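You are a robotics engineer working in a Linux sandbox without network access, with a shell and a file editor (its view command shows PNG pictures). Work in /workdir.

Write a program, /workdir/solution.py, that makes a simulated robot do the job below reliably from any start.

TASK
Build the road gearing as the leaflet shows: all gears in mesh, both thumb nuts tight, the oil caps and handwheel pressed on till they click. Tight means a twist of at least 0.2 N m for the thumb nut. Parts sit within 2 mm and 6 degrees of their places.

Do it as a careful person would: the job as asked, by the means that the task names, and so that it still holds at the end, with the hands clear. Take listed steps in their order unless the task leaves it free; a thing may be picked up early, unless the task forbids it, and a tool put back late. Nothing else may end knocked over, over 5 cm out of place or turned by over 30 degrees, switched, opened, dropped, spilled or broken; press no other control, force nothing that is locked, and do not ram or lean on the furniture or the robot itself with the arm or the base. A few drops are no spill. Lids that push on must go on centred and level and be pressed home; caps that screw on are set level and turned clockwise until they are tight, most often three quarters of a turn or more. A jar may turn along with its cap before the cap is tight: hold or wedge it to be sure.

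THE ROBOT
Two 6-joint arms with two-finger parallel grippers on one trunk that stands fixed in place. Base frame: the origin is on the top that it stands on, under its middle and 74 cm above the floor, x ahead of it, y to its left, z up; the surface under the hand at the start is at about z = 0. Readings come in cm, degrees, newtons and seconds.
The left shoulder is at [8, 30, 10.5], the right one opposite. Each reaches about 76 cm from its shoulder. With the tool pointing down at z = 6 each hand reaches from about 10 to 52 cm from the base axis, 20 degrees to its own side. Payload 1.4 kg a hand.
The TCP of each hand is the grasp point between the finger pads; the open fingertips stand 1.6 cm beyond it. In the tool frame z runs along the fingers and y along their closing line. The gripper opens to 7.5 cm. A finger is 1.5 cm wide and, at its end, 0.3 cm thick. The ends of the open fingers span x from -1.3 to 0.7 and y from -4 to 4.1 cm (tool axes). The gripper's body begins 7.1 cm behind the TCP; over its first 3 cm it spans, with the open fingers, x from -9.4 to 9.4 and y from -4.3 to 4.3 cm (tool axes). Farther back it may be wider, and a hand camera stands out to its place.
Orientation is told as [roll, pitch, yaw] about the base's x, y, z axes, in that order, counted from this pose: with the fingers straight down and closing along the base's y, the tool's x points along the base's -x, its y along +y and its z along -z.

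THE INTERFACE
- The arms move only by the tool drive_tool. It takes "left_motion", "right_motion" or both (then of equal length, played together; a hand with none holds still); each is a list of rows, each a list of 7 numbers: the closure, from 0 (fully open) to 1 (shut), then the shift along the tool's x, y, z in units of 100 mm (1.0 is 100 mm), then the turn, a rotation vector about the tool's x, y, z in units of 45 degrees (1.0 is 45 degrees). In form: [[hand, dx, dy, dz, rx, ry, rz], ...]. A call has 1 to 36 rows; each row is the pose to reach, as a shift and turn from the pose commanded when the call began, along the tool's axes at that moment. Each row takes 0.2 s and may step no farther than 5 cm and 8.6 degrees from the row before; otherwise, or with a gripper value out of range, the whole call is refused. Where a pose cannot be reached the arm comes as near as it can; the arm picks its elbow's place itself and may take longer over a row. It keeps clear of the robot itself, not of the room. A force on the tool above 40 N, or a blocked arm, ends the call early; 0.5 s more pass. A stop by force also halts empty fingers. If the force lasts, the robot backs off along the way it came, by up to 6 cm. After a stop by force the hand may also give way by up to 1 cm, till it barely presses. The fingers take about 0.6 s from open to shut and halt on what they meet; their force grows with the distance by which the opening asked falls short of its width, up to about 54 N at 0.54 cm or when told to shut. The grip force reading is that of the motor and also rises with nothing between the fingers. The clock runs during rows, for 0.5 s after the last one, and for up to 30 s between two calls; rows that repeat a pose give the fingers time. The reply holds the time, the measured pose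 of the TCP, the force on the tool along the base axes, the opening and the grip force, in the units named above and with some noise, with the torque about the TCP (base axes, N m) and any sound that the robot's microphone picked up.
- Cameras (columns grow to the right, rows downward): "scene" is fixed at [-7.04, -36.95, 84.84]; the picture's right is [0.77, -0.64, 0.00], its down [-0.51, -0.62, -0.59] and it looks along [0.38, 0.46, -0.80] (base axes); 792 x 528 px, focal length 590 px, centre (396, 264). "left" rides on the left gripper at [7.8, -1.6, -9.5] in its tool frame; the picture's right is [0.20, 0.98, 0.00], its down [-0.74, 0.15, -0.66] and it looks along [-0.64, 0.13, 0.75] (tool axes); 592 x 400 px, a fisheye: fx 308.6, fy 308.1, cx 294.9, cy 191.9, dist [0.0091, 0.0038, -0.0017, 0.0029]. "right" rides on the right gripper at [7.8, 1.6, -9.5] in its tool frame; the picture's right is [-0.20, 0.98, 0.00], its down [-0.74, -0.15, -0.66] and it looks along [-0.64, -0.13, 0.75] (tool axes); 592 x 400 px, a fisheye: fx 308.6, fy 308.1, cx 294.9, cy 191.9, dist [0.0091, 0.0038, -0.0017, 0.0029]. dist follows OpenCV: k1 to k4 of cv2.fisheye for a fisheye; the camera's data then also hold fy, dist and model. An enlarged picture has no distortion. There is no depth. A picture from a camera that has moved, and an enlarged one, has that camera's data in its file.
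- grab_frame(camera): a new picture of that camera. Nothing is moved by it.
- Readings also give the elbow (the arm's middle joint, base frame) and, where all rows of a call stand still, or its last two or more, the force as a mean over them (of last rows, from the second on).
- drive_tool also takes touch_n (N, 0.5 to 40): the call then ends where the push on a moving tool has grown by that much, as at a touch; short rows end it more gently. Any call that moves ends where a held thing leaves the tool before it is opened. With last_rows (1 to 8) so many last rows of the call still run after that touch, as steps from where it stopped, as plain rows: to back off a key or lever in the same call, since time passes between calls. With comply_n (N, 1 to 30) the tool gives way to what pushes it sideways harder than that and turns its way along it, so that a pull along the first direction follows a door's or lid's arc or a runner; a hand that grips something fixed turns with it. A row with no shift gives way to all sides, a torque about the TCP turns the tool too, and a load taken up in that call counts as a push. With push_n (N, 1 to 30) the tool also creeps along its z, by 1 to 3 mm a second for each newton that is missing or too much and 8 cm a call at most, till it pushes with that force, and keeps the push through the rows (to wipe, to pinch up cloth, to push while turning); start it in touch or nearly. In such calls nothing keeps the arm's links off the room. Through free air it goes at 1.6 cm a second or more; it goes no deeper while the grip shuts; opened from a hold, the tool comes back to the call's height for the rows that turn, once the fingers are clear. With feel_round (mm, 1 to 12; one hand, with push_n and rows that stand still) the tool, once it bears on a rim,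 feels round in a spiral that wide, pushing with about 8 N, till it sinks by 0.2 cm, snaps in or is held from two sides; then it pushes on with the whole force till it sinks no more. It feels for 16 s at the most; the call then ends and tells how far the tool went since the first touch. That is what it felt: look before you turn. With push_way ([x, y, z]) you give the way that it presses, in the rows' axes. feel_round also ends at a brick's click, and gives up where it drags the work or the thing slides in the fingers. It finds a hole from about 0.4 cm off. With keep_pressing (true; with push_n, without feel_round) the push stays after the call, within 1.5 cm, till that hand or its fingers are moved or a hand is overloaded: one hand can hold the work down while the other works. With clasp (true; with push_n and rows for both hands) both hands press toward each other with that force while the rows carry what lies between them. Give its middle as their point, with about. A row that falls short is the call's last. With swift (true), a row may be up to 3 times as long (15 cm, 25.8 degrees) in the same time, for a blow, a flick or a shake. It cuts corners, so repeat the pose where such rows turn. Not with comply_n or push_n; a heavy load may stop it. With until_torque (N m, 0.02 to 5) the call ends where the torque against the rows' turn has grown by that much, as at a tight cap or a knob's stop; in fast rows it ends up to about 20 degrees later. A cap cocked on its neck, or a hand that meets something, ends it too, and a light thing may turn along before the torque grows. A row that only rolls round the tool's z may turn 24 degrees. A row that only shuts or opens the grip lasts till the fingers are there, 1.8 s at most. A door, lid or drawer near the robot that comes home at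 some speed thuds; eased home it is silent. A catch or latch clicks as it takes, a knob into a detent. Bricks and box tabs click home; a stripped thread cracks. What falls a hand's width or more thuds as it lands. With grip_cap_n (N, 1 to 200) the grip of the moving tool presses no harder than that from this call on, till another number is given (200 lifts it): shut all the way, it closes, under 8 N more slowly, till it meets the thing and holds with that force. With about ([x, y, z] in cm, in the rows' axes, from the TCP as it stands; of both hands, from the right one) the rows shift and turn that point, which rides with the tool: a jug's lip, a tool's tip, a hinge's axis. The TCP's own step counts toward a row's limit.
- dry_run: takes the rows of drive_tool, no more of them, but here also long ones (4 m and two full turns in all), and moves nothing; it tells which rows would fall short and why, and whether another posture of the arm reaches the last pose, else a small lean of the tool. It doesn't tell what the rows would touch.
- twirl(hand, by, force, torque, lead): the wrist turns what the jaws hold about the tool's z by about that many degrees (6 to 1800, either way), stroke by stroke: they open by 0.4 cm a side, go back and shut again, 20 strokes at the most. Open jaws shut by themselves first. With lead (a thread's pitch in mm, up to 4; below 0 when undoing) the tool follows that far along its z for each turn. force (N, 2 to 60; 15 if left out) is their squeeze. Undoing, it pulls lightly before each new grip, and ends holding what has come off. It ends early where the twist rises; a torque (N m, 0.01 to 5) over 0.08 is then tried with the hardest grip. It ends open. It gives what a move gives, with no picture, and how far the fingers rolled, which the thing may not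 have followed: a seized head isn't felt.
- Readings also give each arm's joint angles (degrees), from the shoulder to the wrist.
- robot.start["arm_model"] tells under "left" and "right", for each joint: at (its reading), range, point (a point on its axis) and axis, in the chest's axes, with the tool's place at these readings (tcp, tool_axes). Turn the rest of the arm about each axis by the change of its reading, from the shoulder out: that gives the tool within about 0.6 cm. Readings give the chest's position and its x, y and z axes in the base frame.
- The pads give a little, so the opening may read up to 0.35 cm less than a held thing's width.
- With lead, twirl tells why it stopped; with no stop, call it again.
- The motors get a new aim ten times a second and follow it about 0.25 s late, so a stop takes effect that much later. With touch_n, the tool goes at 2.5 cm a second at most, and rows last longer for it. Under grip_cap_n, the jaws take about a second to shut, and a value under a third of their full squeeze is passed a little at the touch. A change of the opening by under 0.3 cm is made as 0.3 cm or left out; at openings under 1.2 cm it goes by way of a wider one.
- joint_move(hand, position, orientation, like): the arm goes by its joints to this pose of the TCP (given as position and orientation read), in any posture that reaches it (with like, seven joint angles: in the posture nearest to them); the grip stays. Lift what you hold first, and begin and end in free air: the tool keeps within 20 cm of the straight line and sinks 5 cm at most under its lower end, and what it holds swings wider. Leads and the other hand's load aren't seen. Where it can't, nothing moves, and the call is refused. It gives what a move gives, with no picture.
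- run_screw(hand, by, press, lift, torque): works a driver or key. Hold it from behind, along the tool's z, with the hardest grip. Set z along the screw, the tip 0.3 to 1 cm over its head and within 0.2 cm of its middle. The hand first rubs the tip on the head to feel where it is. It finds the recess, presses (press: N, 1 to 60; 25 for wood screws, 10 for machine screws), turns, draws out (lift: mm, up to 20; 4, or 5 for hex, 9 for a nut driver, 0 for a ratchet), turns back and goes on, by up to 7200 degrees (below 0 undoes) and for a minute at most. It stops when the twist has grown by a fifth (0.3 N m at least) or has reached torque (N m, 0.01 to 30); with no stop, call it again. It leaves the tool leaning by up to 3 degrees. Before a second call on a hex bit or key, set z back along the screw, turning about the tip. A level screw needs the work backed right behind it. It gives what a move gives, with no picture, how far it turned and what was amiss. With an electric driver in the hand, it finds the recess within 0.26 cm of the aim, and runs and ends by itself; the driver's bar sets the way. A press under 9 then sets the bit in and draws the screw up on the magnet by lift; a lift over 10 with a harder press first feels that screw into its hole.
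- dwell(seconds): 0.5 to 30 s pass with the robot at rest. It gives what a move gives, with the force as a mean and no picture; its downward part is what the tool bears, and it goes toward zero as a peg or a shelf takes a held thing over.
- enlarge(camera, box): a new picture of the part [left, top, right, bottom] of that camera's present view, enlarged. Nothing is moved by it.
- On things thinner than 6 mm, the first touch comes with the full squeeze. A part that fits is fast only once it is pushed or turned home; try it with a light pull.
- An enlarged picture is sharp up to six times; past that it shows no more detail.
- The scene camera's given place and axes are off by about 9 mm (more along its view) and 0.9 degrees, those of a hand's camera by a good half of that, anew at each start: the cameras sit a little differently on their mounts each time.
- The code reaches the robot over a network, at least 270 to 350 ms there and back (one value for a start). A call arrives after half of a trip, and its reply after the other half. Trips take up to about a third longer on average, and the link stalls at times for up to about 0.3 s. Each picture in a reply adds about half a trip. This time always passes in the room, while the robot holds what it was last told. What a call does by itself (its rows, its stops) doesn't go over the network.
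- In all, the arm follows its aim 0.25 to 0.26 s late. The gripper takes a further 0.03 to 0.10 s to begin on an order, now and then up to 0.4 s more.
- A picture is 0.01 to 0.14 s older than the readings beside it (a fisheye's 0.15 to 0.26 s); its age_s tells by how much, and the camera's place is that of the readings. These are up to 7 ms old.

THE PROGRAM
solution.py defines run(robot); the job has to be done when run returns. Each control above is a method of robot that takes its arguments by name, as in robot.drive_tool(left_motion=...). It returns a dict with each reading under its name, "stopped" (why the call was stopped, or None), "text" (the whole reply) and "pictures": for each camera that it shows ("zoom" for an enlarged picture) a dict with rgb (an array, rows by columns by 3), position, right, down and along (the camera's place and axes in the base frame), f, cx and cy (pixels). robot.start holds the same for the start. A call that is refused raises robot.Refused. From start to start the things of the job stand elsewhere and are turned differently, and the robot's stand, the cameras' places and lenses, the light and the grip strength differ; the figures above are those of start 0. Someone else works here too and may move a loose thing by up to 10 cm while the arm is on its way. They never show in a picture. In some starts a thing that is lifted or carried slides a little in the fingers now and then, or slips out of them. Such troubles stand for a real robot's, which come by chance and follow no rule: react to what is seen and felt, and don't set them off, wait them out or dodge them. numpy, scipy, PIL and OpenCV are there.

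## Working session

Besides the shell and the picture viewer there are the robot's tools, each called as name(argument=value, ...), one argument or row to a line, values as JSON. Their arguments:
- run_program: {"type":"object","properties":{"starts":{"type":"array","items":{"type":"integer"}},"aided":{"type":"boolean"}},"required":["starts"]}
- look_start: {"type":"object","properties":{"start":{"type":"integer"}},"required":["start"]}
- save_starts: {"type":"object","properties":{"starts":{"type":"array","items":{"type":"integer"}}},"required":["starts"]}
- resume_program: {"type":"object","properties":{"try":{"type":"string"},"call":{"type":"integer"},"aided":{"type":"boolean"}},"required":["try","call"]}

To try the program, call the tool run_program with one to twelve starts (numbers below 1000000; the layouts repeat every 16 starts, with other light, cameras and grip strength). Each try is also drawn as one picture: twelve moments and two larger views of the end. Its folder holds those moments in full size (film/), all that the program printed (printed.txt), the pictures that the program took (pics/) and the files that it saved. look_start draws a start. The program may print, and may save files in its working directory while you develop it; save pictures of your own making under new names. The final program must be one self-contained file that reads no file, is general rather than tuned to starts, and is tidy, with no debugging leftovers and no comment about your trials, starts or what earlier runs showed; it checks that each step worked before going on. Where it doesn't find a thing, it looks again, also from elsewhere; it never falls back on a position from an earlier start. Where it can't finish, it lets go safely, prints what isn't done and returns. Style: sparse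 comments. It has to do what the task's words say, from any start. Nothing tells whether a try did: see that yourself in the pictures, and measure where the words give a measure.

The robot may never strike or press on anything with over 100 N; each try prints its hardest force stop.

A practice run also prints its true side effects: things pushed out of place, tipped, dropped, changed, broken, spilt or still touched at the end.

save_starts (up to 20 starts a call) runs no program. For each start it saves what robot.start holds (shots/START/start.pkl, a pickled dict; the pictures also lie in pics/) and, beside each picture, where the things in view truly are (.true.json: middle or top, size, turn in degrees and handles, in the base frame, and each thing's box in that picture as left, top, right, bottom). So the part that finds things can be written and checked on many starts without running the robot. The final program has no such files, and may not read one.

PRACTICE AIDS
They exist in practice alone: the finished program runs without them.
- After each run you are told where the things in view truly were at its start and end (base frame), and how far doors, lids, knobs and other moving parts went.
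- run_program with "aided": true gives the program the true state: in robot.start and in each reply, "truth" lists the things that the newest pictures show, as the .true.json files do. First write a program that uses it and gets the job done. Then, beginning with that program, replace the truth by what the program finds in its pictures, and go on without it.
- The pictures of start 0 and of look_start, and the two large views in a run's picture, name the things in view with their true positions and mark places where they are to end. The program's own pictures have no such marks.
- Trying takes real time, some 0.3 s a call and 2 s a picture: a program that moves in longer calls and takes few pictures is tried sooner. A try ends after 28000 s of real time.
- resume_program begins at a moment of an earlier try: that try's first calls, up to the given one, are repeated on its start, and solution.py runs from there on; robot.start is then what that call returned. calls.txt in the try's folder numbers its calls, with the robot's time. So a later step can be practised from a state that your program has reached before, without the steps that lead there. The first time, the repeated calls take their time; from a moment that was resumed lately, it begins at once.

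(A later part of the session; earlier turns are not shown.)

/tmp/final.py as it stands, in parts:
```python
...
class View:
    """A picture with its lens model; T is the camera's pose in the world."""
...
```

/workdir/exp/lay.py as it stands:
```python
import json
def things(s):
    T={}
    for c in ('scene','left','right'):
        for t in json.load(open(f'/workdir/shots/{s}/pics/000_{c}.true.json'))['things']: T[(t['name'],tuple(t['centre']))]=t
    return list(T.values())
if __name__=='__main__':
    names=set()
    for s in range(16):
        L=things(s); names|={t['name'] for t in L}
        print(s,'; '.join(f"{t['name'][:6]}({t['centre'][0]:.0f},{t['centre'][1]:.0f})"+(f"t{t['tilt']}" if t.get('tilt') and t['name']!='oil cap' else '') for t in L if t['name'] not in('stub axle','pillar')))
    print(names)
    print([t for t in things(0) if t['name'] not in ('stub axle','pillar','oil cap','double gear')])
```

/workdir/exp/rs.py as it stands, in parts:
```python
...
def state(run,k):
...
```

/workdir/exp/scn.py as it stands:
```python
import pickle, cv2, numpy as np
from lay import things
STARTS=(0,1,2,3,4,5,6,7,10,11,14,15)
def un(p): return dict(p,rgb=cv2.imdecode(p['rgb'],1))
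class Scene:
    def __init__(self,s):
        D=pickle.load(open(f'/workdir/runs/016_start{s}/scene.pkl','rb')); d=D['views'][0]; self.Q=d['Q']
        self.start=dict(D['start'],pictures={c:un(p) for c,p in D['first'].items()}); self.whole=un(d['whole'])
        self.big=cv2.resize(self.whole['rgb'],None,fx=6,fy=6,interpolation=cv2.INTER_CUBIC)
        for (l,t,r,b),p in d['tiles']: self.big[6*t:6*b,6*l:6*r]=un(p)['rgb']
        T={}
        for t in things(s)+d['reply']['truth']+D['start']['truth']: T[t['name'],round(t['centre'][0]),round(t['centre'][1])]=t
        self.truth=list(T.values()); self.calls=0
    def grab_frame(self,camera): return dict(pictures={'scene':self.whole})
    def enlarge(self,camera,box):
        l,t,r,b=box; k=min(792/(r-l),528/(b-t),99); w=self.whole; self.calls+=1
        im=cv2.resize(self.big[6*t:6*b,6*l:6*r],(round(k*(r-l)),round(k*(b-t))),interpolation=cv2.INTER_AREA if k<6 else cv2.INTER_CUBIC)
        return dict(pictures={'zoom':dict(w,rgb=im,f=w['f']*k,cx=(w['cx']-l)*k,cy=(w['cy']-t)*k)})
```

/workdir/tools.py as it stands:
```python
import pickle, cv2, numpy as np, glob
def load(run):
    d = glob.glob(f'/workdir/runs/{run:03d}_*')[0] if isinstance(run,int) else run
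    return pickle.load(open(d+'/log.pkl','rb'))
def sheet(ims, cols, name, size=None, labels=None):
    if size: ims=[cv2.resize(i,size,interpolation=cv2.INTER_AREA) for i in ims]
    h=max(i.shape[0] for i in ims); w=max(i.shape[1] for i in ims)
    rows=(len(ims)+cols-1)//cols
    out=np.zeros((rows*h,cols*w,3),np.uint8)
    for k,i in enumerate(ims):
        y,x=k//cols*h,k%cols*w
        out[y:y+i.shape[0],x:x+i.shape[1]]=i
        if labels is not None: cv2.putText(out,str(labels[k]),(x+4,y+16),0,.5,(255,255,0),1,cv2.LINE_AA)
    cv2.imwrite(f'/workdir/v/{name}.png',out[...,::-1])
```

```bash
cd /workdir; cat src/58_bench.py
```

```text
# ---------------------------------------------------------------- what lies on the bench

BED_MARKS = Solid([drum(1.19, 2.6, 3.6, 0, y) for y in BUSH_Y] + [drum(0.4, 2.6, STUD_TOP, 0, y) for y in STUD_Y]
                  + [drum(0.6, 2.6, 3.0, x, y) for x, y, _ in BOLTS])
BED = Solid([slab([0, 0, 0.95], [5.4, 15.8, 0.95]), slab([0, 0, 1.3], [*PLATE[:2], 1.3])]) + BED_MARKS
TABLE = Solid([slab([0, 0, -10], [200, 200, 10])])
REST = Solid([slab([0, 0, 0.15], [0.75, 10, 0.15])] + [slab([0, y, 0.6], [2, 0.7, 0.6]) for y in (-10.2, 10.2)])
LEAN = pose(spin(EY, 30 * DEG))
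LEAFLET = (Solid([slab([0.5, 0, 15.2], [0.5, 21, 15.2])]).at(LEAN)
           + Solid([slab([x, 0, (x - 1.5) * 0.86], [1.5, 21.3, (x - 1.5) * 0.86]) for x in np.arange(4.5, 18, 3)]))
LEAFLET_BERTH = Solid([slab([0.5, 0, 18], [0.5, 23, 14.5])]).at(pose(spin(EY, 26 * DEG))) + Solid([slab([16, 0, 13], [6, 23, 13])])


def sheet_at(z, half):
    return Solid([slab([0, 0, z], [*half[:2], 0])])


def find_bed(view, middle, half, turns):
    """The bed's pose, roughly, where a view puts it."""
    chart = Chart(view, [*middle[:2], PLATE[2]], half, 0.5)
    area, T = chart.scan([(sheet_at(PLATE[2], PLATE), 2 * ramp(redness(chart.rgb), 0.2, 0.1) - 1)], turns)
    return T if area > 40 else None


def lies(kind, T):
    return kind is BRIDGE or abs(T[2, 2]) < 0.9


def upside_down(kind, T):
    return T[2, 2] < -0.5 and not kind.two_ended


def is_long(kind, T):
    """Whether a lying part is long enough to rest on other things with one end."""
    return kind.extent > 3 and lies(kind, T)


def long_axes(kind, T):
    """Level axes with x along a lying part."""
    return spin(EZ, heading(T[:3, 1 if kind is BRIDGE else 2])) if lies(kind, T) else np.eye(3)


def reversed_pose(kind, T):
    return turned(T, apply(T, kind.middle), EZ, np.pi)


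def touch_down(kind, T, way, solid):
    """Slides a part along a rising way, and tips a long one, to the lowest pose in which it rests on the solid."""
    steps, solid, best = np.arange(-3, 4, 0.05)[:, None] * way / way[2], solid.widened(-0.35), (np.inf, T)
    for drop in np.arange(-1.0, 1.01, 0.2) if is_long(kind, T) else [0.0]:
        S = turned(T, apply(T, kind.middle), long_axes(kind, T)[:, 1], drop / kind.extent)
        clear = solid.distance(apply(S, kind.skin) + steps[:, None], 0.5).min(1) > -0.02
        if clear.any():
            best = min(best, (steps[clear.argmax(), 2] + 0.1 * abs(drop), shifted(S, steps[clear.argmax()])), key=lambda b: b[0])
    return best[1]


def tipped(kind, tilt):
    """Poses round the origin in which a part touches the table with its axis at that tilt, in degrees."""
    T = pose(spin(EY, tilt * DEG)) @ pose(p=-kind.middle)
    T = shifted(T, -apply(T, kind.skin)[:, 2].min() * EZ)
    return yaws(10 if kind.height > 4 else 20, 180 if kind.two_ended and tilt == 90 else 360) @ T


@functools.cache
def postures(kind):
    """Sets of poses, round the origin, in which a part is commonly found."""
    if kind is BRIDGE:
        return [yaws(3) @ pose(p=[0, -kind.middle[1], 0.6])]
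    tilts = (101.7, 70) if kind is PINION else () if kind in (DOUBLE, FINAL, WHEEL, NUT) else (90,)
    return [np.eye(4)[None]] + [tipped(kind, tilt) for tilt in tilts]


class Bench:
    """What is known of the table: the furniture, the parts, and where it was seen to be bare."""

    def __init__(self, robot):
        self.robot, self.arms = robot, [Arm(robot, 'left'), Arm(robot, 'right')]
        self.parts, self.furniture, self.marks = [], BED, BED_MARKS
        self.decks = [(PLATE[2], sheet_at(PLATE[2], PLATE))]
        self.scene = self.block = self.rest = self.cells = self.bare = self.charted = None
        self.fence, self.berth, self.refuted, self.oddities, self.lost = Solid([]), Solid([]), [], [], None
        self.last_seen, self.homes, self.combed = {}, {}, {}

    def things(self, *without):
        carried = [a.load for a in self.arms]
        return sum((p.kind.solid.at(p.T) for p in self.parts if p not in without and p not in carried), Solid([]))

    def ground(self, *without):
        return TABLE + self.furniture + self.things(*without)

    def solid(self, *without):
        return self.ground(*without) + self.fence + self.berth

    def robot_solid(self):
        return sum((arm_solid(a) + stand_solid(a) for a in self.arms), Solid([]))

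    def blocker(self, view, part=None):
        """The function that tells which world points would hide a part from a view."""
        solid, arm = self.ground(part), view.arm
        if arm is None:
            return lambda X: solid.distance(X, 0.05) < -0.05
        tool = view.T @ inv(arm.mount())
        if arm.load not in (None, part):
            solid += arm.load.kind.solid.at(tool @ arm.hold)
        return lambda X: (solid.distance(X, 0.05) < -0.05) | in_fingers(apply(inv(tool), X), arm.gap, 0.05)

    def missing(self):
        """The kinds of which too few are known. One of two look-alikes stands in for the other."""
        spare = {kind: sum(p.kind is kind for p in self.parts) - n for kind, n in KIT.items()}
        return [kind for kind, n in spare.items() if n < 0 and n + max(spare.get(RIVAL.get(kind), 0), 0) < 0]

    def surplus(self):
        """The loose parts of kinds of which there seem to be too many."""
        return [p for p in self.parts if not p.seat and sum(q.kind is p.kind for q in self.parts) > KIT[p.kind]]

    def was_refuted(self, kind, T):
        return any(p.kind is kind and lies(kind, p.T) == lies(kind, T) and norm(p.centre - apply(T, kind.middle)) < 1.5 for p in self.refuted)

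    def in_range(self, P):
        x, y, _ = np.moveaxis(apply(inv(self.arms[0].station), P), -1, 0)
        return (x > -1) & (x < 62) & (np.abs(y) < 53)

    def scene_view(self, X=None, margin=0.0):
        """The scene camera's picture, or an enlarged one of the points X."""
        if X is None:
            view = View(self.robot.grab_frame(camera='scene')['pictures']['scene'])
        else:
            uv, size = self.scene.project(X), np.array([self.scene.w, self.scene.h])
            pad = margin * self.scene.scale(np.mean(X, 0))
            box = [*np.clip(uv.min(0) - pad, 0, size - 30), *np.clip(uv.max(0) + pad, 30, size)]
            view = View(self.robot.enlarge(camera='scene', box=[int(b) for b in box])['pictures']['zoom'])
        if self.scene is not None:
            view.T = self.scene.T
            view.hidden = view.cover(self.robot_solid(), 0.8 * view.scale(0 * EZ))
        return view

    def find_station(self):
        """Finds the bed, and by it where the robot and the scene camera stand in the world. False if too little of it shows."""
        self.scene = self.scene_view()
        self.scene.T, self.scene.hidden[:] = self.scene.read, 0
        rough = find_bed(self.scene, [30, 0], 45, yaws(5))
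        if rough is None:
            return False
        view, fits = self.scene_view(apply(rough, grid([-6, 6], [-17, 17], [PLATE[2]]))), []
        view.hidden[:] = 0
        for turn in yaws(180, 360):
            view.T = inv(rough @ turn) @ self.scene.read
            J = np.stack([untwist(inv(view.T) @ twist(1e-4 * d) @ view.T) / 1e-4 for d in np.diag([1, 1, 0, 0, 0, 3 * DEG])], 1)
            fits.append(sight_bed(view, np.diag([1, 1, 1.5, DEG, DEG, DEG]) ** 2 + J @ J.T, [30, 20, 16, 12, 9, 7, 4, 2.5, 2], rough=16))
        other, fit = sorted(fits, key=lambda f: f.count)
        log('station', [f.support for f in fits], fit.T[:3, 3] - other.T[:3, 3] * [-1, -1, 1])
        # Taken the wrong way round, the bed matches all but its bushes.
        both_match = norm(fit.T[:3, 3] - other.T[:3, 3] * [-1, -1, 1]) < 5
        if fit.support < (np.clip(1.25 * other.support, 0.55, 0.74) if both_match else 0.74):
            return False
        self.scene.T = fit.T
        bed = self.scene.read @ inv(self.scene.T)
        for arm in self.arms:
            arm.station = inv(pose(spin(EZ, heading(bed[:3, 0])), bed[:3, 3] * [1, 1, 0]))
        return True

    def chart(self, view, middle=(0, 0, 0), half=64, step=0.25):
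        """A chart of what a view shows beside the known things."""
        chart = Chart(view, middle, half, step)
        covered = chart.stamp(self.furniture, 0.35)
        chart.seen &= ~chart.stamp(self.things() + self.marks, 0.25) & self.in_range(chart.P)
        chart.sort_colours(~covered)
        chart.open = chart.seen & ~covered
        chart.shows['red'] *= ~chart.stamp(BED, 0.6)
        chart.shows['yellow'] *= np.where(covered, chart.shows['gold'], 1)
        return chart

    def find_leaflet(self):
        view, ahead = self.scene_view(), heading(self.arms[0].station[:3, 0]) / DEG
        chart = self.chart(view, apply(self.arms[0].station, [45, 0, 0]), 45, 0.4)
        paper = chart.shows['grey'] - chart.shows['bare']
        area, T = chart.scan([(Solid([slab([0, 0, 1], [0, 21, 1])]).at(LEAN), paper), (Solid([slab([-0.8, 0, 0], [0.8, 21, 0])]), -paper)],
                             yaws(2, ahead + 31, ahead - 30))
        if area > 45:
            self.furniture, self.marks, self.berth = self.furniture + LEAFLET.at(T), self.marks + LEAFLET.at(T), LEAFLET_BERTH.at(T)
        log('leaflet', area, T[:2, 3], heading(T[:3, 0]) / DEG)

    def find_block(self, view, enlarged):
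        """Finds the block with the axles and pillars, if most of it shows."""
        chart = self.chart(view, 2 * EZ, 64, 0.4)
        area, T = chart.scan([(sheet_at(2, BLOCK.half), (chart.shows['wood'] - 0.5 * chart.shows['bare']) * chart.open)], yaws(4))
        if area < 40:
            return
        close = enlarged(apply(T, grid([-12.5, 12.5], [-6, 6], [0, 7])), 2.5)
        if close is None:
            return
        fit = max((locate(close, BLOCK, T @ turn, [2, 2, 0, 0, 0, 0.08], [1.5, 1.5, 0.01, 0.001, 0.001, 0.1], self.blocker(close), effort=1500)
                   for turn in yaws(180, 360)), key=lambda f: f.score)
        shown = close.shows(close.project(apply(fit.T, grid(np.linspace(-12, 12, 13), np.linspace(-6, 6, 7), [2])))).mean()
        log('block', area, fit.T[:2, 3], heading(fit.T[:3, 0]) / DEG, fit.score, 'shown', shown)
        note('block', close, None, fit)
        if fit.score > 0.3 or AXLE not in self.last_seen:
            self.last_seen[AXLE] = T[:3, 3]
        if shown > 0.75 and fit.score > 0.3:
            self.block = fit.T
            self.furniture, self.marks = self.furniture + BLOCK.solid.at(fit.T), self.marks + BLOCK.marks.at(fit.T)
            self.decks.append((2.0, sheet_at(2, BLOCK.half).at(fit.T)))
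            self.parts += [Part(kind, pose(p=p)) for kind, feet in ((AXLE, BLOCK.axles), (PILLAR, BLOCK.pillars)) for p in apply(fit.T, feet)]

    def find_rest(self, view, enlarged):
        """Finds the bridge and, near it, the wooden rest on which it comes."""
        self.find_parts(view, enlarged, [BRIDGE])
        for bridge in (p for p in self.parts if p.kind is BRIDGE):
            chart = self.chart(enlarged(bridge.centre[None], 22) or view, bridge.centre * [1, 1, 0], 22, 0.15)
            area, T = chart.scan([(REST, (chart.shows['wood'] - chart.shows['bare']) * chart.open)], yaws(3))
            self.rest = T if area > 12 else pose(long_axes(BRIDGE, bridge.T) @ spin(EZ, np.pi / 2), bridge.centre * [1, 1, 0])
            self.furniture += REST.at(self.rest)
            bridge.T = touch_down(BRIDGE, bridge.T, view.T[:3, 3] - bridge.centre, self.ground(bridge))
            log('rest', area, T[:2, 3], heading(T[:3, 0]) / DEG)

    def explore(self, view, enlarged):
        """Identifies what a view shows beside the known things, at first only the block; enlarged(points, margin) gives closer pictures."""
        kinds = () if self.block is None else KIT
        if self.block is None:
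            self.find_block(view, enlarged)
        elif self.rest is None:
            self.find_rest(view, enlarged)
        self.find_parts(view, enlarged, kinds)

    def find_parts(self, view, enlarged, kinds):
        chart = self.chart(view)
        self.cells, bare = chart.P, swell(chart.open & (chart.shows['bare'] > 0.3), 1) & chart.open
        self.bare = bare if self.bare is None else self.bare | bare
        self.charted = chart
        for X in sorted(chart.blobs({c for kind in kinds for c in kind.colours}), key=lambda X: norm(X.mean(0)))[:25]:
            if not set(kinds) & set(self.missing()):
                break
            middle = (X.min(0) + X.max(0)) / 2
            half = max(norm(X - middle).max() + 3, 7)
            close = enlarged(middle[None], half)
            for _ in range(0 if close is None else 4):
                part = self.identify(close, X, middle, half, kinds)
                if part is None:
                    break
                self.parts.append(part)

    def landing(self, eye, X):
        """Where the line of sight through X comes down on something."""
        P = np.linspace(eye, X, 200)
        return P[(self.ground().distance(P) < 0.6).argmax()]

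    def identify(self, view, X, middle, half, kinds):
        """The part that best explains what is still unknown near the table points X, or None."""
        chart = self.chart(view, middle, half, 0.1)
        blob = np.zeros((chart.n, chart.n), bool)
        blob[tuple(np.clip((X - chart.P[0, 0])[:, 1::-1] / chart.step + 0.5, 0, chart.n - 1).astype(int).T)] = True
        blob, eye = swell(blob, 8) & chart.seen, view.T[:3, 3]
        odd = blob & (sum(chart.shows[c] for c in ('red', 'green', 'yellow', 'grey')) > 0.5)
        level = next((z for z, top in self.decks if (chart.stamp(top) & odd).sum() > 0.85 * odd.sum()), 0.0)
        kinds = [k for k in kinds if k not in (AXLE, PILLAR) or k in self.missing()]
        matches = {k: np.max([chart.shows[c] for c in k.colours], 0) * blob for k in kinds}
        plain, guesses = chart.shows['bare'] * chart.open, []

        def likeness(kind, T):
            """How well the part's outline at T holds its colours in and keeps them out."""
            inner, whole = chart.stamp(kind.matt.at(T)), chart.stamp(kind.solid.at(T), 0.1)
            if not inner.any() or view.shows(view.project(chart.P[inner])).mean() < 0.8:
                return 0.0
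            lit = matches[kind] * (1 - chart.shows['yellow'] + chart.shows['gold']).clip(0, 1)
            return float(((matches[kind] - plain)[inner].sum() - 1.5 * lit[swell(whole, 5) & ~whole].sum()) / inner.sum())
        for kind in (k for k in kinds if matches[k].sum() * chart.step ** 2 > 0.7):
            for turns in postures(kind):
                area, T = chart.scan([(kind.matt, matches[kind] - plain)], turns)
                guesses.append((likeness(kind, T) + 0.1 * np.log(max(area, 0.1)), shifted(T, (eye - T[:3, 3]) * level / eye[2]), kind))
        guesses = sorted((g for g in guesses if g[0] > 0.3 and (view.arm or not self.was_refuted(g[2], g[1]))), key=lambda g: -g[0])[:6]
        best, merit = None, 0.55
        for weight, T, kind in (g for g in guesses if g[0] > guesses[0][0] - 0.4):
            fit = self.fit_loose(view, kind, T, (0.4, 0.1), self.blocker(view), True)
            worth = fit.score + 0.5 * likeness(kind, fit.T) - 0.12 * (kind is not PINION and lies(kind, T) != (kind in (CAP, BRIDGE)))
            log('    guess', kind.name, 'lies' if lies(kind, T) else '', weight, fit.score, worth)
            note('guess', view, kind, fit)
            if fit.score > 0.28 and worth > merit and self.things().distance(apply(fit.T, kind.middle)) > 0:
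                best, merit = Part(kind, fit.T), worth
        if best and (is_long(best.kind, best.T) or self.furniture.distance(apply(best.T, best.kind.skin)).min() < -0.6):
            best.T = touch_down(best.kind, best.T, eye - best.centre, self.ground())
        log('  found', best and best.kind.name, best.centre if best else middle, merit)
        note('identify', chart, best, guesses)
        return best

    def fit_loose(self, view, kind, T, reach, blocked, unsure=False):
        """Fits a loose part within reach (level, plumb) of T; if its posture is unsure, also reversed and leaning."""
        level, plumb = reach
        starts, span, doubt = [T], [level, level, 0, 0, 0, 0], [level, level, plumb, 0.01, 0.01, 0.001]
        axes, centre = long_axes(kind, T), apply(T, kind.middle)
        if kind is BRIDGE:
            span[5], doubt[2:] = 0.05, [0.5, 0.25, 0.04, 0.1]
            starts += [turned(T, centre, axes[:, 0], roll) for roll in (-0.4, 0.4) if unsure]
            starts += [come_to_rest(kind, T)] * bool(abs(unrest(kind, T)) > 3 * DEG)
        elif lies(kind, T):
            span[5], doubt[5] = 0.2, 0.2
            if is_long(kind, T):
                span[4], doubt[2], doubt[4] = 0.2 * unsure, 0.3, 0.15
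        if unsure and lies(kind, T) and not kind.two_ended:
            starts += [reversed_pose(kind, S) for S in starts]
        fits = [locate(view, kind, S, span, doubt, blocked, axes) for S in starts]
        return max(fits, key=lambda f: f.score - 0.25 * min(abs(unrest(kind, f.T)), 0.25) * (kind is BRIDGE))

    def fit_tumbled(self, view, kind, T, blocked):
        """Fits a loose part near T that may lean any way."""
        fits = [locate(view, kind, T, [0.8, 0.8, 0, span, span, span], [0.6, 0.6, 0.15, *[0.07 + span / 2] * 3], blocked, effort=effort)
                for span, effort in ((0, 700), (0.25, 5000))]
        return fits[fits[1].score > fits[0].score + 0.04]
```

```bash
cd /workdir; cat src/55_plan.py; cat exp/rs.py
```

```text
# ---------------------------------------------------------------- planning

PAD = np.array([0.02, 0.0, 1.0])
SPINS = pose(spin(EZ, around(24)))
FINGER_GUARD = np.array([[-0.6, 0, 0, 0.8], [-3.4, 0.6, -2.8, 0.9], [0.1, 0.5, -2.6, 0.9], [-5.2, 0.9, -5.3, 1.5], [0, 1.4, -5.6, 1.2],
                         [-8.7, 1.9, -6.3, 0.6]])
BODY_GUARD = np.array([[-7.7, 3.1, -7.8, 1], [-0.9, 2.7, -7.8, 1.4], [-7.4, 0.7, -8.3, 2.5], [-4.4, 0.5, -8.4, 3.3], [-5, 0, -16.6, 3]])
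LENS_GUARD = np.array([[9.3, 1.4, -11.4, 0.5], [8.5, 2.3, -11.2, 0.9]])
FOOT_GUARD = np.array([0.85, 7.75, 4.8])
PAST_MAST = 102 * DEG


@dataclass(eq=False)
class Part:
    kind: object
    T: np.ndarray
    seat: object = None
    sure: bool = False
    tumbled: bool = False
    moves: int = 0

    @property
    def centre(self):
        return apply(self.T, self.kind.middle)


@dataclass(eq=False)
class Seat:
    """A part's place: its foot begins to engage at the height entry and comes to rest at z."""
    kind: object
    y: float
    z: float
    entry: float
    part: Part = None
    done: bool = False
    presses: int = 0

    @property
    def T(self):
        return pose(p=[0, self.y, self.z])


@dataclass
class Grasps:
    """Tool poses in a part's frame, with the width held, a cost and the pitch in degrees for each."""
    G: np.ndarray
    width: np.ndarray
    cost: np.ndarray
    pitch: np.ndarray


@functools.cache
def grasps_of(kind):
    rows = []
    if kind is BRIDGE:
        for y, yaw, pitch, back in itertools.product((0.5, 3.0, -2.0), (90, -90), range(-30, 31, 6), (-0.5, -0.1, 0.3, 0.5)):
            R = tool_pose([0, 0, 0], yaw * DEG, pitch * DEG)[:3, :3]
            rows.append((pose(R, [0, y, 0.45] - R @ (PAD + back * EZ)), 2.4, abs(y - 0.5) / 2 + 2 * back + 1, pitch))
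    else:
        for (k, z), pitch, back in itertools.product(enumerate(kind.grips), np.arange(-90, 91, 6), (0, 0.22, 0.42)):
            R = tool_pose([0, 0, 0], 0, pitch * DEG)[:3, :3]
            rows.append((pose(R, z * EZ - R @ (PAD + back * EZ)), kind.width(z), 0.7 * k + 2 * back, pitch))
    fits = [(kind.solid.distance(apply(G, balls(w + 0.7)[:, :3])) - balls(w + 0.7)[:, 3]).min() > 0.12 for G, w, *_ in rows]
    return Grasps(*(np.array(column) for column in zip(*itertools.compress(rows, fits))))


@functools.cache
def sized_balls(gap):
    return hand_balls(gap)


def balls(gap):
    return sized_balls(round(float(gap), 1))


def to_segment(P, a, b):
    a, b = np.asarray(a, float)[..., None, :], np.asarray(b, float)[..., None, :]
    t = np.clip(((P - a) * (b - a)).sum(-1) / ((b - a) ** 2).sum(-1), 0, 1)
    return norm(P - a - t[..., None] * (b - a))


def to_box(P, half):
    return norm(np.maximum(np.abs(P) - half, 0))


def self_room(arm, q, gap):
    """How far the joint readings q keep the hand beyond the margin that the robot keeps to its own body."""
    half = np.concatenate([FINGER_GUARD + [0, gap / 2, 0, 0], BODY_GUARD])
    hand = np.concatenate([half, half * [1, -1, 1, 1], LENS_GUARD * [1, np.sign(arm.lens[1, 3]), 1, 1]])
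    root, r, rooms = arm.root[:3, 3], np.append(hand[:, 3], np.full(9, 4.7)), []
    for Q, allowance in ((q, 0.0), (q + arm.error[:6], 0.5)):
        limbs, P = limb_points(Q), apply(joints_to_pose(Q), hand[:, :3])
        own = np.min([to_box(P + root[2] * EZ, FOOT_GUARD) - 3.2, to_box(P @ spin(EZ, Q[:, 0]) - EX, [0.6, 3.8, 0.6]) - 2.3,
                      to_segment(P, (SHOULDER + 0.4) * ring(Q[:, 0]), limbs[:, 2]) - 4.4], 0)
        P = np.concatenate([P, limbs[:, 2:]], 1) + root
        other = P - root * [1, -1, 0]
        rest = np.min([to_box(other, FOOT_GUARD) - 3.2, corner_distance(norm(other[..., :2]) - 4.1, np.abs(other[..., 2] - root[2]) - 0.6) - 2.3,
                       corner_distance(norm(P[..., :2]) - 5.1, P[..., 2] - 5.6),
                       to_segment(P, [0.3, 0, 8.7], [-17, 0, 70]) - 3.4], 0)
        rooms += [d.min(1) + allowance for d in (own - hand[:, 3], rest - r, norm(P[:, -9:, :2]) - 8.6)]
    return np.min(rooms, 0) - arm.caution


def room(arm, q, solid, gap, laden=False):
    """Spare room of the arm (and its load) at joint readings q; more is asked far from the pads."""
    hand = balls(gap)
    if laden and arm.load:
        hand = np.concatenate([hand, np.pad(apply(arm.hold, arm.load.kind.skin), ((0, 0), (0, 1)))])
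    need = hand[:, 3] + 0.08 + 0.07 * norm(hand[:, :3] - PAD) * (hand[:, 3] > 0)
    spare = (solid.distance(apply(arm.forward(q), hand[:, :3]), 8.5) - need).min(1)
    limbs = apply(arm.base(), limb_points(q + arm.error[:6]))
    return np.minimum(spare, solid.distance(limbs, 9.0).min(1) - 5.5)


def stand_solid(arm):
    """The arm's column, its foot plate and the mast."""
    x, y, z = arm.root[:3, 3]
    mast = Solid([drum(5.4, 0, 4), drum(4.6, 4, 10), rod(np.array([1, 0, 5.0]), np.array([-16, 0, 70.0]), 2.8, 0), slab([-12, 0, 68], [4, 6, 4])])
    return (Solid([drum(4.6, -z, 2), slab([0, 0, 0.2 - z], [3.9, 10.2, 0.2])]) + mast.at(pose(p=[-x, -y, -z]))).at(arm.base())


def rod(a, b, radius, beyond):
    return pose(aligning(EZ, unit(b - a)), (a + b) / 2), np.array([radius, radius, norm(b - a) / 2 + beyond, radius])


def arm_solid(arm, q=None):
    q = arm.q if q is None else q
    true = q + arm.error[:6]
    limbs, bend = limb_points(true), true[1] + true[2]
    crook = limbs[2] + 6 * (np.sin(bend) * EZ - np.cos(bend) * ring(true[0]))
    shoulder, crook, elbow, wrist, hand, motor = apply(arm.base(), [SHOULDER * ring(true[0]), crook, *limbs[[2, 7, 9, 10]]])
    return (Solid([rod(shoulder, elbow, 4.6, 3), rod(elbow, crook, 5.8, 3.8), rod(crook, wrist, 5, 3.5), rod(wrist, hand, 5, 3),
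                   rod(hand, motor, 3.8, 3.2)])
            + Solid([slab([-4.4, 0, -11.5], [5.6, 5.5, 7]), slab([-2.2, 0, -1.5], [3.2, 4.6, 3.2]),
                     slab([5, 0, -11], [5.5, 3.5, 3])]).at(arm.forward(q))
            + (arm.load.kind.solid.at(arm.forward(q) @ arm.hold) if arm.load else Solid([])))


def reach_costs(arm, poses, solid, gaps, lifts, give=0.0):
    """For each tool pose, a cost (inf if it can't be) of standing there and at the given lifts above it."""
    cost, solid = np.zeros(len(poses)), solid + arm.beside
    for level, lift in enumerate(lifts):
        alive = np.flatnonzero(cost < np.inf)
        q = arm.inverse(pose(p=np.multiply.outer(np.broadcast_to(lift, len(poses))[alive], EZ)) @ poses[alive])
        slack = arm.slack(q)
        slack[q[:, 0] * np.sign(arm.root[1, 3]) < -PAST_MAST] = 0
        for bad in arm.shunned:
            slack[np.abs(q - bad).max(1) < 9 * DEG] = 0
        stretch = np.clip(1 - q[:, 2] / (70 * DEG), 0, 1)
        cost[alive] += np.where(slack > 3.5 * DEG, np.clip(1 - slack / (14 * DEG), 0, 1) * 0.8 + 0.5 * stretch, np.inf)
        alive, q = alive[slack > 3.5 * DEG], q[slack > 3.5 * DEG]
        for gap in np.unique(gaps[alive]):
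            pick = gaps[alive] == gap
            own, spare = self_room(arm, q[pick], gap) + 2 * give, room(arm, q[pick], solid, gap)
            cost[alive[pick]] += np.where((own > 0) & (spare > 0), np.clip(1 - own / 3, 0, 1) * 1.5
                                          + np.clip(1 - spare / (0.8 if level else 0.4), 0, 1), np.inf)
    return cost


def find_route(arm, goal, solid, margin=1.3):
    """Joint readings to pass on a clear way to goal, or None. Near its ends the way may be as narrow as they are."""
    ends, gap = np.array([arm.q, goal]), max(arm.gap, arm.opening)
    at_ends, own_at_ends, corners = room(arm, ends, solid, gap, True), self_room(arm, ends, gap), [[0, 0, 1.6], [8, 0, -10], [-9, 0, -8]]

    def clear(Q, ease):
        P = apply(arm.forward(Q), corners)
        away = np.stack([norm(P - end).max(1) for end in apply(arm.forward(ends), corners)], 1)
        need = np.minimum((at_ends - 0.15 + 0.2 * ease * away).min(1), margin * ease ** 0.5)
        own = np.minimum((own_at_ends - 0.3 + 0.15 * ease * away).min(1), 2.0 * ease ** 0.5)
        return (self_room(arm, Q, gap) > own) & (room(arm, Q, solid, gap, True) > need)

    T, rng = arm.forward(ends), np.random.default_rng(0)
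    lifted = [arm.inverse(S) for d in (3, 7) for S in (shifted(T, d * EZ), T @ pose(p=-d * EZ))]
    stops = [Q - angle * DEG * np.eye(6)[1] for Q in [ends] + lifted for angle in ((10, 22, 36) if Q is ends else (0, 16))]
    share, spread = rng.uniform(-0.3, 1.3, (500, 1)).clip(0, 1), rng.uniform(0.3, 1.3, (500, 1))
    strewn = ends[0] + share * (goal - ends[0]) + spread * rng.normal([0, -14, -8, 0, 0, 0], [14, 14, 14, 25, 22, 25], (500, 6)) * DEG
    for count, ease in ((0, 1.0), (200, 1.0), (500, 0.25)):
        nodes = np.concatenate(stops + [strewn[:count]])
        nodes = nodes[arm.slack(nodes) > DEG]
        nodes = np.concatenate([ends, nodes[clear(nodes, ease)]])
        lengths, passed = (np.abs(nodes[:, None] - nodes) * [1.5, 2, 1.5, 1, 1, 1]).max(2) + 0.1, set()
        for _ in range(400):
            before, route = dijkstra(lengths, indices=1, return_predecessors=True)[1], [0]
            while before[route[-1]] >= 0:
                route.append(before[route[-1]])
            if len(route) == 1:
                break
            for a, b in zip(route, route[1:]):
                path = joint_path(nodes[[a, b]], 2 * DEG)[1:]
                if (a, b) not in passed and not (clear(path[::4], ease).all() and clear(path, ease).all()):
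                    lengths[a, b] = lengths[b, a] = np.inf
                    break
                passed.add((a, b))
            else:
                return list(nodes[route[1:]])
    return None


# offline restore of a checkpoint
from dev import *
import dev
class R0:
    Refused=RuntimeError
def state(run,k):
    g=vars(dev)
    class Up(pickle.Unpickler):
        def persistent_load(self, p):
            if p == 'cells': m = np.arange(-256, 257) * .25; return np.stack([*np.meshgrid(m, m), np.zeros((513, 513))], -1)
            if p[:4] == 'img:': return np.zeros((*map(int, p.split(':')[1:]), 3), np.float32)
            return R0 if p == 'robot' else KINDS_BY_NAME[p[5:]] if p[:5] == 'kind:' else g[p[4:]]
    job=Up(open(f'/workdir/runs/{run}/state_{k}.pkl','rb')).load()
    for a in job.arms: a.__dict__.setdefault('caution', CAUTION)
    [job.__dict__.setdefault(k, v) for k, v in dict(refuted=[], homes={}, combed={}, charted=None, berth=Solid([]), oddities=[], lost=None).items()]
    return job
def setup(job,d):
    """put the job in the state of log entry d, give the view"""
    v=view_of(d); job.parts=[Part(KINDS_BY_NAME[n],T,seat=s or None) for n,T,s in d['parts']]
    if 'h' in d:
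        arm=v.arm=job.arms[d['h']=='right']
        for a in job.arms: a.load=None
        arm.reply=dict(arm.reply); arm.reply[arm.name+'_finger_gap']=d['gap']; arm.hold=d['hold']
        if d['load']: 
            c=[p for p in job.parts if p.kind.name==d['load'] and not p.seat]; arm.load=c[0] if c else None
    return v
```

View /workdir/runs/038_start5/film/08_240s.png

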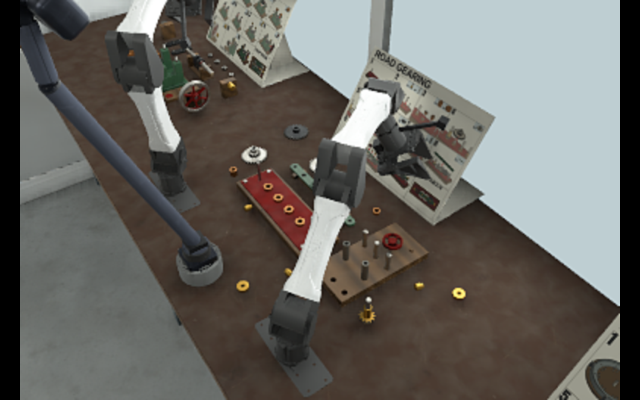

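```bash
cd /workdir; grep -H '^leaflet' runs/0[23]*/log.txt | sed 's#runs/##; s#/log.txt:leaflet##' | awk '{print}' | sort -k2 -n | awk 'NR<=14 || NR%12==0' ; grep -H '^leaflet' runs/0[23]*/log.txt | wc -l; cat src/57_chart.py; ls exp
```

```text
038_start5 38.56 [24.93, 0.35] -1.66
035_start5 38.58 [24.93, 0.35] -1.66
029_start230 95.45 [24.92, -1.84] -0.09
029_start232 132.47 [24.51, 0.72] 0.26
035_start9 132.66 [24.66, 0.18] 0.5
036_start238 135.07 [25.04, 2.47] -1.22
029_start231 136.12 [25.42, 2.09] 0.69
036_start236 136.69 [25.4, 3.07] 1.18
036_start237 138.44 [25.27, 1.07] 1.4
029_start224 140.67 [24.78, 0.45] 0.59
029_start227 141.14 [24.62, -2.92] 0.46
038_start15 141.32 [24.51, 0.16] 0.75
036_start225 142.51 [24.76, 0.6] 0.21
029_start228 144.34 [24.68, 0.51] -0.11
23
# ---------------------------------------------------------------- charts of the table

def ramp(x, level, width):
    return np.clip((x - level) / width + 0.5, 0, 1)


def swell(mask, cells):
    size = 2 * int(round(abs(cells))) + 1
    shape = cv2.getStructuringElement(cv2.MORPH_ELLIPSE, (size, size))
    return (cv2.dilate if cells > 0 else cv2.erode)(np.uint8(mask), shape) > 0


class Chart:
    """A picture laid out on the level plane through middle."""

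    def __init__(self, view, middle, half, step):
        marks = np.arange(-int(half / step), int(half / step) + 1) * step
        self.view, self.middle, self.step, self.n = view, np.array(middle, float), step, len(marks)
        self.P = self.middle + np.stack([*np.meshgrid(marks, marks), np.zeros((self.n, self.n))], -1)
        uv, blur = view.project(self.P), 0.35 * step * view.scale(self.middle)
        self.seen = view.shows(uv) & (apply(inv(view.T), self.P)[..., 2] > 1)
        self.rgb = view.sample(uv, cv2.GaussianBlur(view.img, (0, 0), max(blur, 0.4)))
        self.shows = {}

    def sort_colours(self, plain):
        """Tells the materials by their colour against the table's, which most of the plain cells show."""
        c = np.log(self.rgb + 10) @ np.float32([[1 / 3, 1, 0], [1 / 3, -1, 1], [1 / 3, 0, -1]])
        plain = plain & self.seen if (plain & self.seen).sum() > 50 else np.ones_like(plain)
        base = usual = np.median(c[plain], 0)
        for width in (0.25, 0.15):
            weight = np.float32(plain & (norm((c - base) * [0.5, 1.5, 1.5]) < width))[..., None]
            small = cv2.resize(np.dstack([c * weight, weight]), None, fx=0.25, fy=0.25, interpolation=cv2.INTER_AREA)
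            sums = cv2.resize(cv2.GaussianBlur(small, (0, 0), 1.5 / self.step), (self.n, self.n))
            base = (sums[..., :3] + 0.01 * usual) / (sums[..., 3:] + 0.01)
        light, a, b = np.moveaxis(c - base, -1, 0)
        red, green = ramp(a - 0.6 * b, 0.28, 0.1), ramp(-a, 0.25, 0.06) * ramp(-b, -0.25, 0.1)
        bright = np.maximum(ramp(light, 0.7, 0.15), ramp(self.rgb[..., :2].min(-1), 238, 14) * ramp(light, 0.3, 0.1))
        self.shows = dict(red=red, green=green, yellow=ramp(b, 0.15, 0.08) * (1 - red), bright=bright * (1 - green),
                          gold=ramp(b + 0.25 * light, 0.3, 0.08) * ramp(light, -0.2, 0.2),
                          grey=ramp(-0.8 * a - 0.6 * b, 0.11, 0.05) * (1 - green),
                          wood=ramp(light, 0.15, 0.08) * ramp(-np.hypot(a, b), -0.13, 0.05),
                          bare=ramp(-np.hypot(a, b), -0.1, 0.05) * ramp(-np.abs(light + 0.05), -0.25, 0.15))

    def blobs(self, colours):
        """The points of each patch of a part's size that shows these colours."""
        odd = self.seen & (sum(self.shows[c] for c in colours) > 0.5)
        count, labels = cv2.connectedComponents(np.uint8(swell(swell(odd, -1), 2)))
        return [X for X in (self.P[(labels == k) & odd] for k in range(1, count)) if 0.8 < len(X) * self.step ** 2 < 150]

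    def behind(self, X):
        """The columns and rows of the cells that are in line with the points X."""
        eye = self.view.T[:3, 3]
        X = eye + (X - eye) * (self.middle[2] - eye[2]) / np.minimum(X[..., 2:] - eye[2], -2.0)
        return (X - self.P[0, 0])[..., :2] / self.step

    def stamp(self, solid, grow=0.0):
        """The cells that a solid hides."""
        mask = np.zeros((self.n, self.n), np.uint8)
        for X in solid.corners():
            cv2.fillConvexPoly(mask, cv2.convexHull(np.clip(4 * self.behind(X), -3e4, 3e4).round().astype(np.int32)), 1, shift=2)
        return swell(mask, grow / self.step)

    def scan(self, layers, turns):
        """Slides layers of (solid, evidence) over the chart in each of the turns. Gives the best area of evidence and its pose."""
        best = -np.inf, None
        for T in shifted(turns, self.middle * [1, 1, 0]):
            total = sum(cv2.filter2D(np.float32(evidence * self.seen), -1, np.float32(self.stamp(solid.at(T))), borderType=cv2.BORDER_CONSTANT)
                        for solid, evidence in layers) * self.step ** 2
            if total.max() > best[0]:
                best = total.max(), shifted(T, self.P.reshape(-1, 3)[total.argmax()] - self.middle)
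        return best


def yaws(step, last=180, first=0):
    return pose(spin(EZ, np.arange(first, last, step) * DEG))


a1.py
a10.py
a11.py
a12.py
a13.py
a14.py
a15.py
a2.py
a3.py
a4.py
a5.py
a6.py
a7.py
a8.py
a9.py
b1.py
b10.py
b11.py
b12.py
b13.py
b2.py
b3.py
b4.py
b5.py
b9.py
ba.py
ba2.py
ba3.py
bridge_views.pkl
c1.py
c2.py
c3.py
c4.py
d1.py
d2.py
dc.py
devlib.py
drops.py
e1.py
e2.py
e3.py
e4.py
e5.py
e6.py
e7.py
ed.py
f1.py
ffit.py
full.py
g0.py
g1.py
g10.py
g11.py
g12.py
g13.py
g2.py
g3.py
g4.py
g5.py
g6.py
g7.py
g8.py
g9.py
k1.py
kfit.py
kfit2.py
l1.py
l2.py
l3.py
l4.py
l5.py
lay.py
m1.py
m2.py
m3.py
mock.py
np1.py
np2.py
np3.py
nr1.py
prof.py
q1.py
q2.py
rs.py
s1.py
s2.py
s3.py
s4.py
s5.py
s6.py
s7.py
s8.py
scene_T.pkl
scn.py
st1.py
stop.py
su.py
t0.py
t1.py
t2.py
t3.py
t5.py
z1.py
z2.py
```

```bash
cd /workdir; ls runs/038_start5/pics | head -20; head -20 runs/038_start5/calls.txt; cat exp/st1.py | head -40; cat exp/dev.py 2>/dev/null | head -40; ls; cat py
```

```text
000_left.json
000_left.png
000_right.json
000_right.png
000_scene.json
000_scene.png
007_scene.json
007_scene.png
013_scene.json
013_scene.png
014_zoom.json
014_zoom.png
015_scene.json
015_scene.png
016_scene.json
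016_scene.png
017_zoom.json
017_zoom.png
022_left.json
022_left.png
1 3.9 s drive_tool
2 8.0 s drive_tool
3 9.3 s drive_tool
4 13.4 s drive_tool
5 13.8 s grab_frame
6 15.3 s drive_tool
7 19.5 s drive_tool
8 21.9 s drive_tool
9 23.9 s drive_tool
10 24.3 s grab_frame
11 24.9 s enlarge
12 25.4 s grab_frame
13 26.2 s grab_frame
14 27.1 s enlarge
15 29.9 s drive_tool
16 32.0 s drive_tool
17 36.5 s drive_tool
18 36.9 s grab_frame
19 42.3 s drive_tool
20 42.6 s grab_frame
from dev import *
import dev, json, sys, pickle
from scn import Scene, STARTS
def pic(path):
    d = json.load(open(path + '.json')); d['rgb'] = cv2.imread(path + '.png')[..., ::-1].copy(); return d
class R:
    def __init__(s, run): s.run = run; s.start = pickle.load(open(f'runs/{run}/start.pkl', 'rb')); import glob; s.zoom = sorted(glob.glob(f'runs/{run}/pics/*zoom.png'))[0][:-4]; s.scene = sorted(glob.glob(f'runs/{run}/pics/*scene.png'))[1][:-4]
    def grab_frame(s, camera): return dict(pictures=dict(scene=pic(s.scene)))
    def enlarge(s, camera, box): return dict(pictures=dict(zoom=pic(s.zoom)))
ims = []; _sb = dev.sight_bed; seen = []
def sb(view, *a, **k):
    f = _sb(view, *a, **k); T = view.T; view.T = f.T; c = bed_contour(view)(np.eye(4)); bed = view.read @ inv(f.T)
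    bush = np.abs(c.X[:, 2] - BUSH_TOP) < .01
    seen.append(f'[yaw {heading(bed[:3,0])/DEG:.0f} at {bed[:3,3].round(1)} sup {f.support:.2f} n {f.count} bush {agreement(view, np.eye(4), Contour(c.X[bush], c.D[bush])):.2f}]'); ims.append(overlay(view, [c.X])); view.T = T
    return f
dev.sight_bed = sb
for r in sys.argv[1:]:
    rob = Scene(int(r)) if r.isdigit() else R(r); b = Bench(rob); seen.clear(); ok = b.find_station(); print(r, ok, 'CHOSEN', round(heading(b.arms[0].station[:3, 0]) / DEG), *seen)
sheet(ims[:4], 2, 'a', (792, 528))
__pycache__
bak
dev.py
dev0.py
e1
e5
exp
final
lb
lg
lt
mk
pics
py
resume.txt
runs
shots
show
solution.py
src
start0
tools.py
v
#!/bin/bash
cd /workdir; PYTHONPATH=$PYTHONPATH:/workdir:/workdir/exp OMP_NUM_THREADS=1 OPENBLAS_NUM_THREADS=1 python3 "$@"
```

```bash
cd /workdir; cat dev.py | head -60; cat exp/scn.py; cat > exp/lf1.py <<'EOF'
from dev import *
import dev, json, sys, pickle
from rs import state
def pic(path):
    d = json.load(open(path + '.json')); d['rgb'] = cv2.imread(path + '.png')[..., ::-1].copy(); return d
job = state('038_start5', 14)
for n in ('007','015'):
    view = View(pic(f'runs/038_start5/pics/{n}_scene')); view.T = job.scene.T
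    cv2.imwrite(f'v/s{n}.png', view.img[..., ::-1])
a = np.hstack([cv2.imread(f'v/s{n}.png') for n in ('007','015')]); cv2.imwrite('v/a.png', a)
EOF
./py exp/lf1.py
```

```text
import glob as _g, pickle, time
for _f in sorted(_g.glob('/workdir/src/[0-9]*.py')): exec(compile(open(_f).read(),_f,'exec'))
from tools import *
np.set_printoptions(precision=2, suppress=True, linewidth=170)
def read_pose(r,h):
    a=np.radians(r[h+'_orientation']); return pose(spin(EZ,a[2])@spin(EY,a[1])@spin(EX,a[0])@DOWN,r[h+'_position'])
def overlay(v, items, z=1):
    im=np.ascontiguousarray(np.clip(v.img,0,255).astype(np.uint8))
    if z!=1: im=cv2.resize(im,None,fx=z,fy=z,interpolation=cv2.INTER_CUBIC)
    for k,X in enumerate(items):
        col=[(0,255,255),(255,0,255),(0,255,0),(255,255,0)][k%4]
        for u in v.project(X):
            if abs(u).max()<5000: cv2.circle(im,tuple(int(x) for x in ((u+.5)*z-.5)*8),7,col,-1,cv2.LINE_AA,3)
    return im
def view_of(d):
    v=View.__new__(View); v.img=(d['rgb'] if d['rgb'].ndim==3 else cv2.imdecode(d['rgb'],1)).astype(np.float32); v.h,v.w=v.img.shape[:2]; v.f,v.c,v.k,v.T,v.read,v.q=d['f'],d['c'],d['k'],d['T'],d['read'],d['q']
    v.hidden=np.zeros((v.h,v.w),np.uint8); v.tensors={}; v.d=d; v.arm=None
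    return v

KINDS_BY_NAME = {k.name: k for k in (AXLE, PINION, SHORT, TALL, DOUBLE, FINAL, PILLAR, NUT, CAP, WHEEL, BRIDGE)}
def log(*a): print(*[np.round(x, 2).tolist() if isinstance(x, (np.ndarray, float, np.floating)) else x for x in a])
def note(*a): pass
def show(run, ids, name='a', cols=4, size=440):
    L=load(run); ims=[]
    for i in ids:
        d=L[i]; v=view_of(d); items=[]
        if d.get('fit') is not None: items=[apply(d['fit'],outline_of(KINDS_BY_NAME[d['kind']],v)(d['fit']).X)]
        im=overlay(v,items); ims.append(cv2.resize(im,(size,int(size*v.h/v.w)),interpolation=cv2.INTER_AREA))
    sheet(ims,cols,name,None,[f"{i} {L[i]['tag']} {L[i].get('score') or 0:.2f}" for i in ids])
import pickle, cv2, numpy as np
from lay import things
STARTS=(0,1,2,3,4,5,6,7,10,11,14,15)
def un(p): return dict(p,rgb=cv2.imdecode(p['rgb'],1))
class Scene:
    def __init__(self,s):
        D=pickle.load(open(f'/workdir/runs/016_start{s}/scene.pkl','rb')); d=D['views'][0]; self.Q=d['Q']
        self.start=dict(D['start'],pictures={c:un(p) for c,p in D['first'].items()}); self.whole=un(d['whole'])
        self.big=cv2.resize(self.whole['rgb'],None,fx=6,fy=6,interpolation=cv2.INTER_CUBIC)
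        for (l,t,r,b),p in d['tiles']: self.big[6*t:6*b,6*l:6*r]=un(p)['rgb']
        T={}
        for t in things(s)+d['reply']['truth']+D['start']['truth']: T[t['name'],round(t['centre'][0]),round(t['centre'][1])]=t
        self.truth=list(T.values()); self.calls=0
    def grab_frame(self,camera): return dict(pictures={'scene':self.whole})
    def enlarge(self,camera,box):
        l,t,r,b=box; k=min(792/(r-l),528/(b-t),99); w=self.whole; self.calls+=1
        im=cv2.resize(self.big[6*t:6*b,6*l:6*r],(round(k*(r-l)),round(k*(b-t))),interpolation=cv2.INTER_AREA if k<6 else cv2.INTER_CUBIC)
        return dict(pictures={'zoom':dict(w,rgb=im,f=w['f']*k,cx=(w['cx']-l)*k,cy=(w['cy']-t)*k)})[ WARN:0@0.312] global loadsave.cpp:1063 imwrite_ Unsupported depth image for selected encoder is fallbacked to CV_8U.
```

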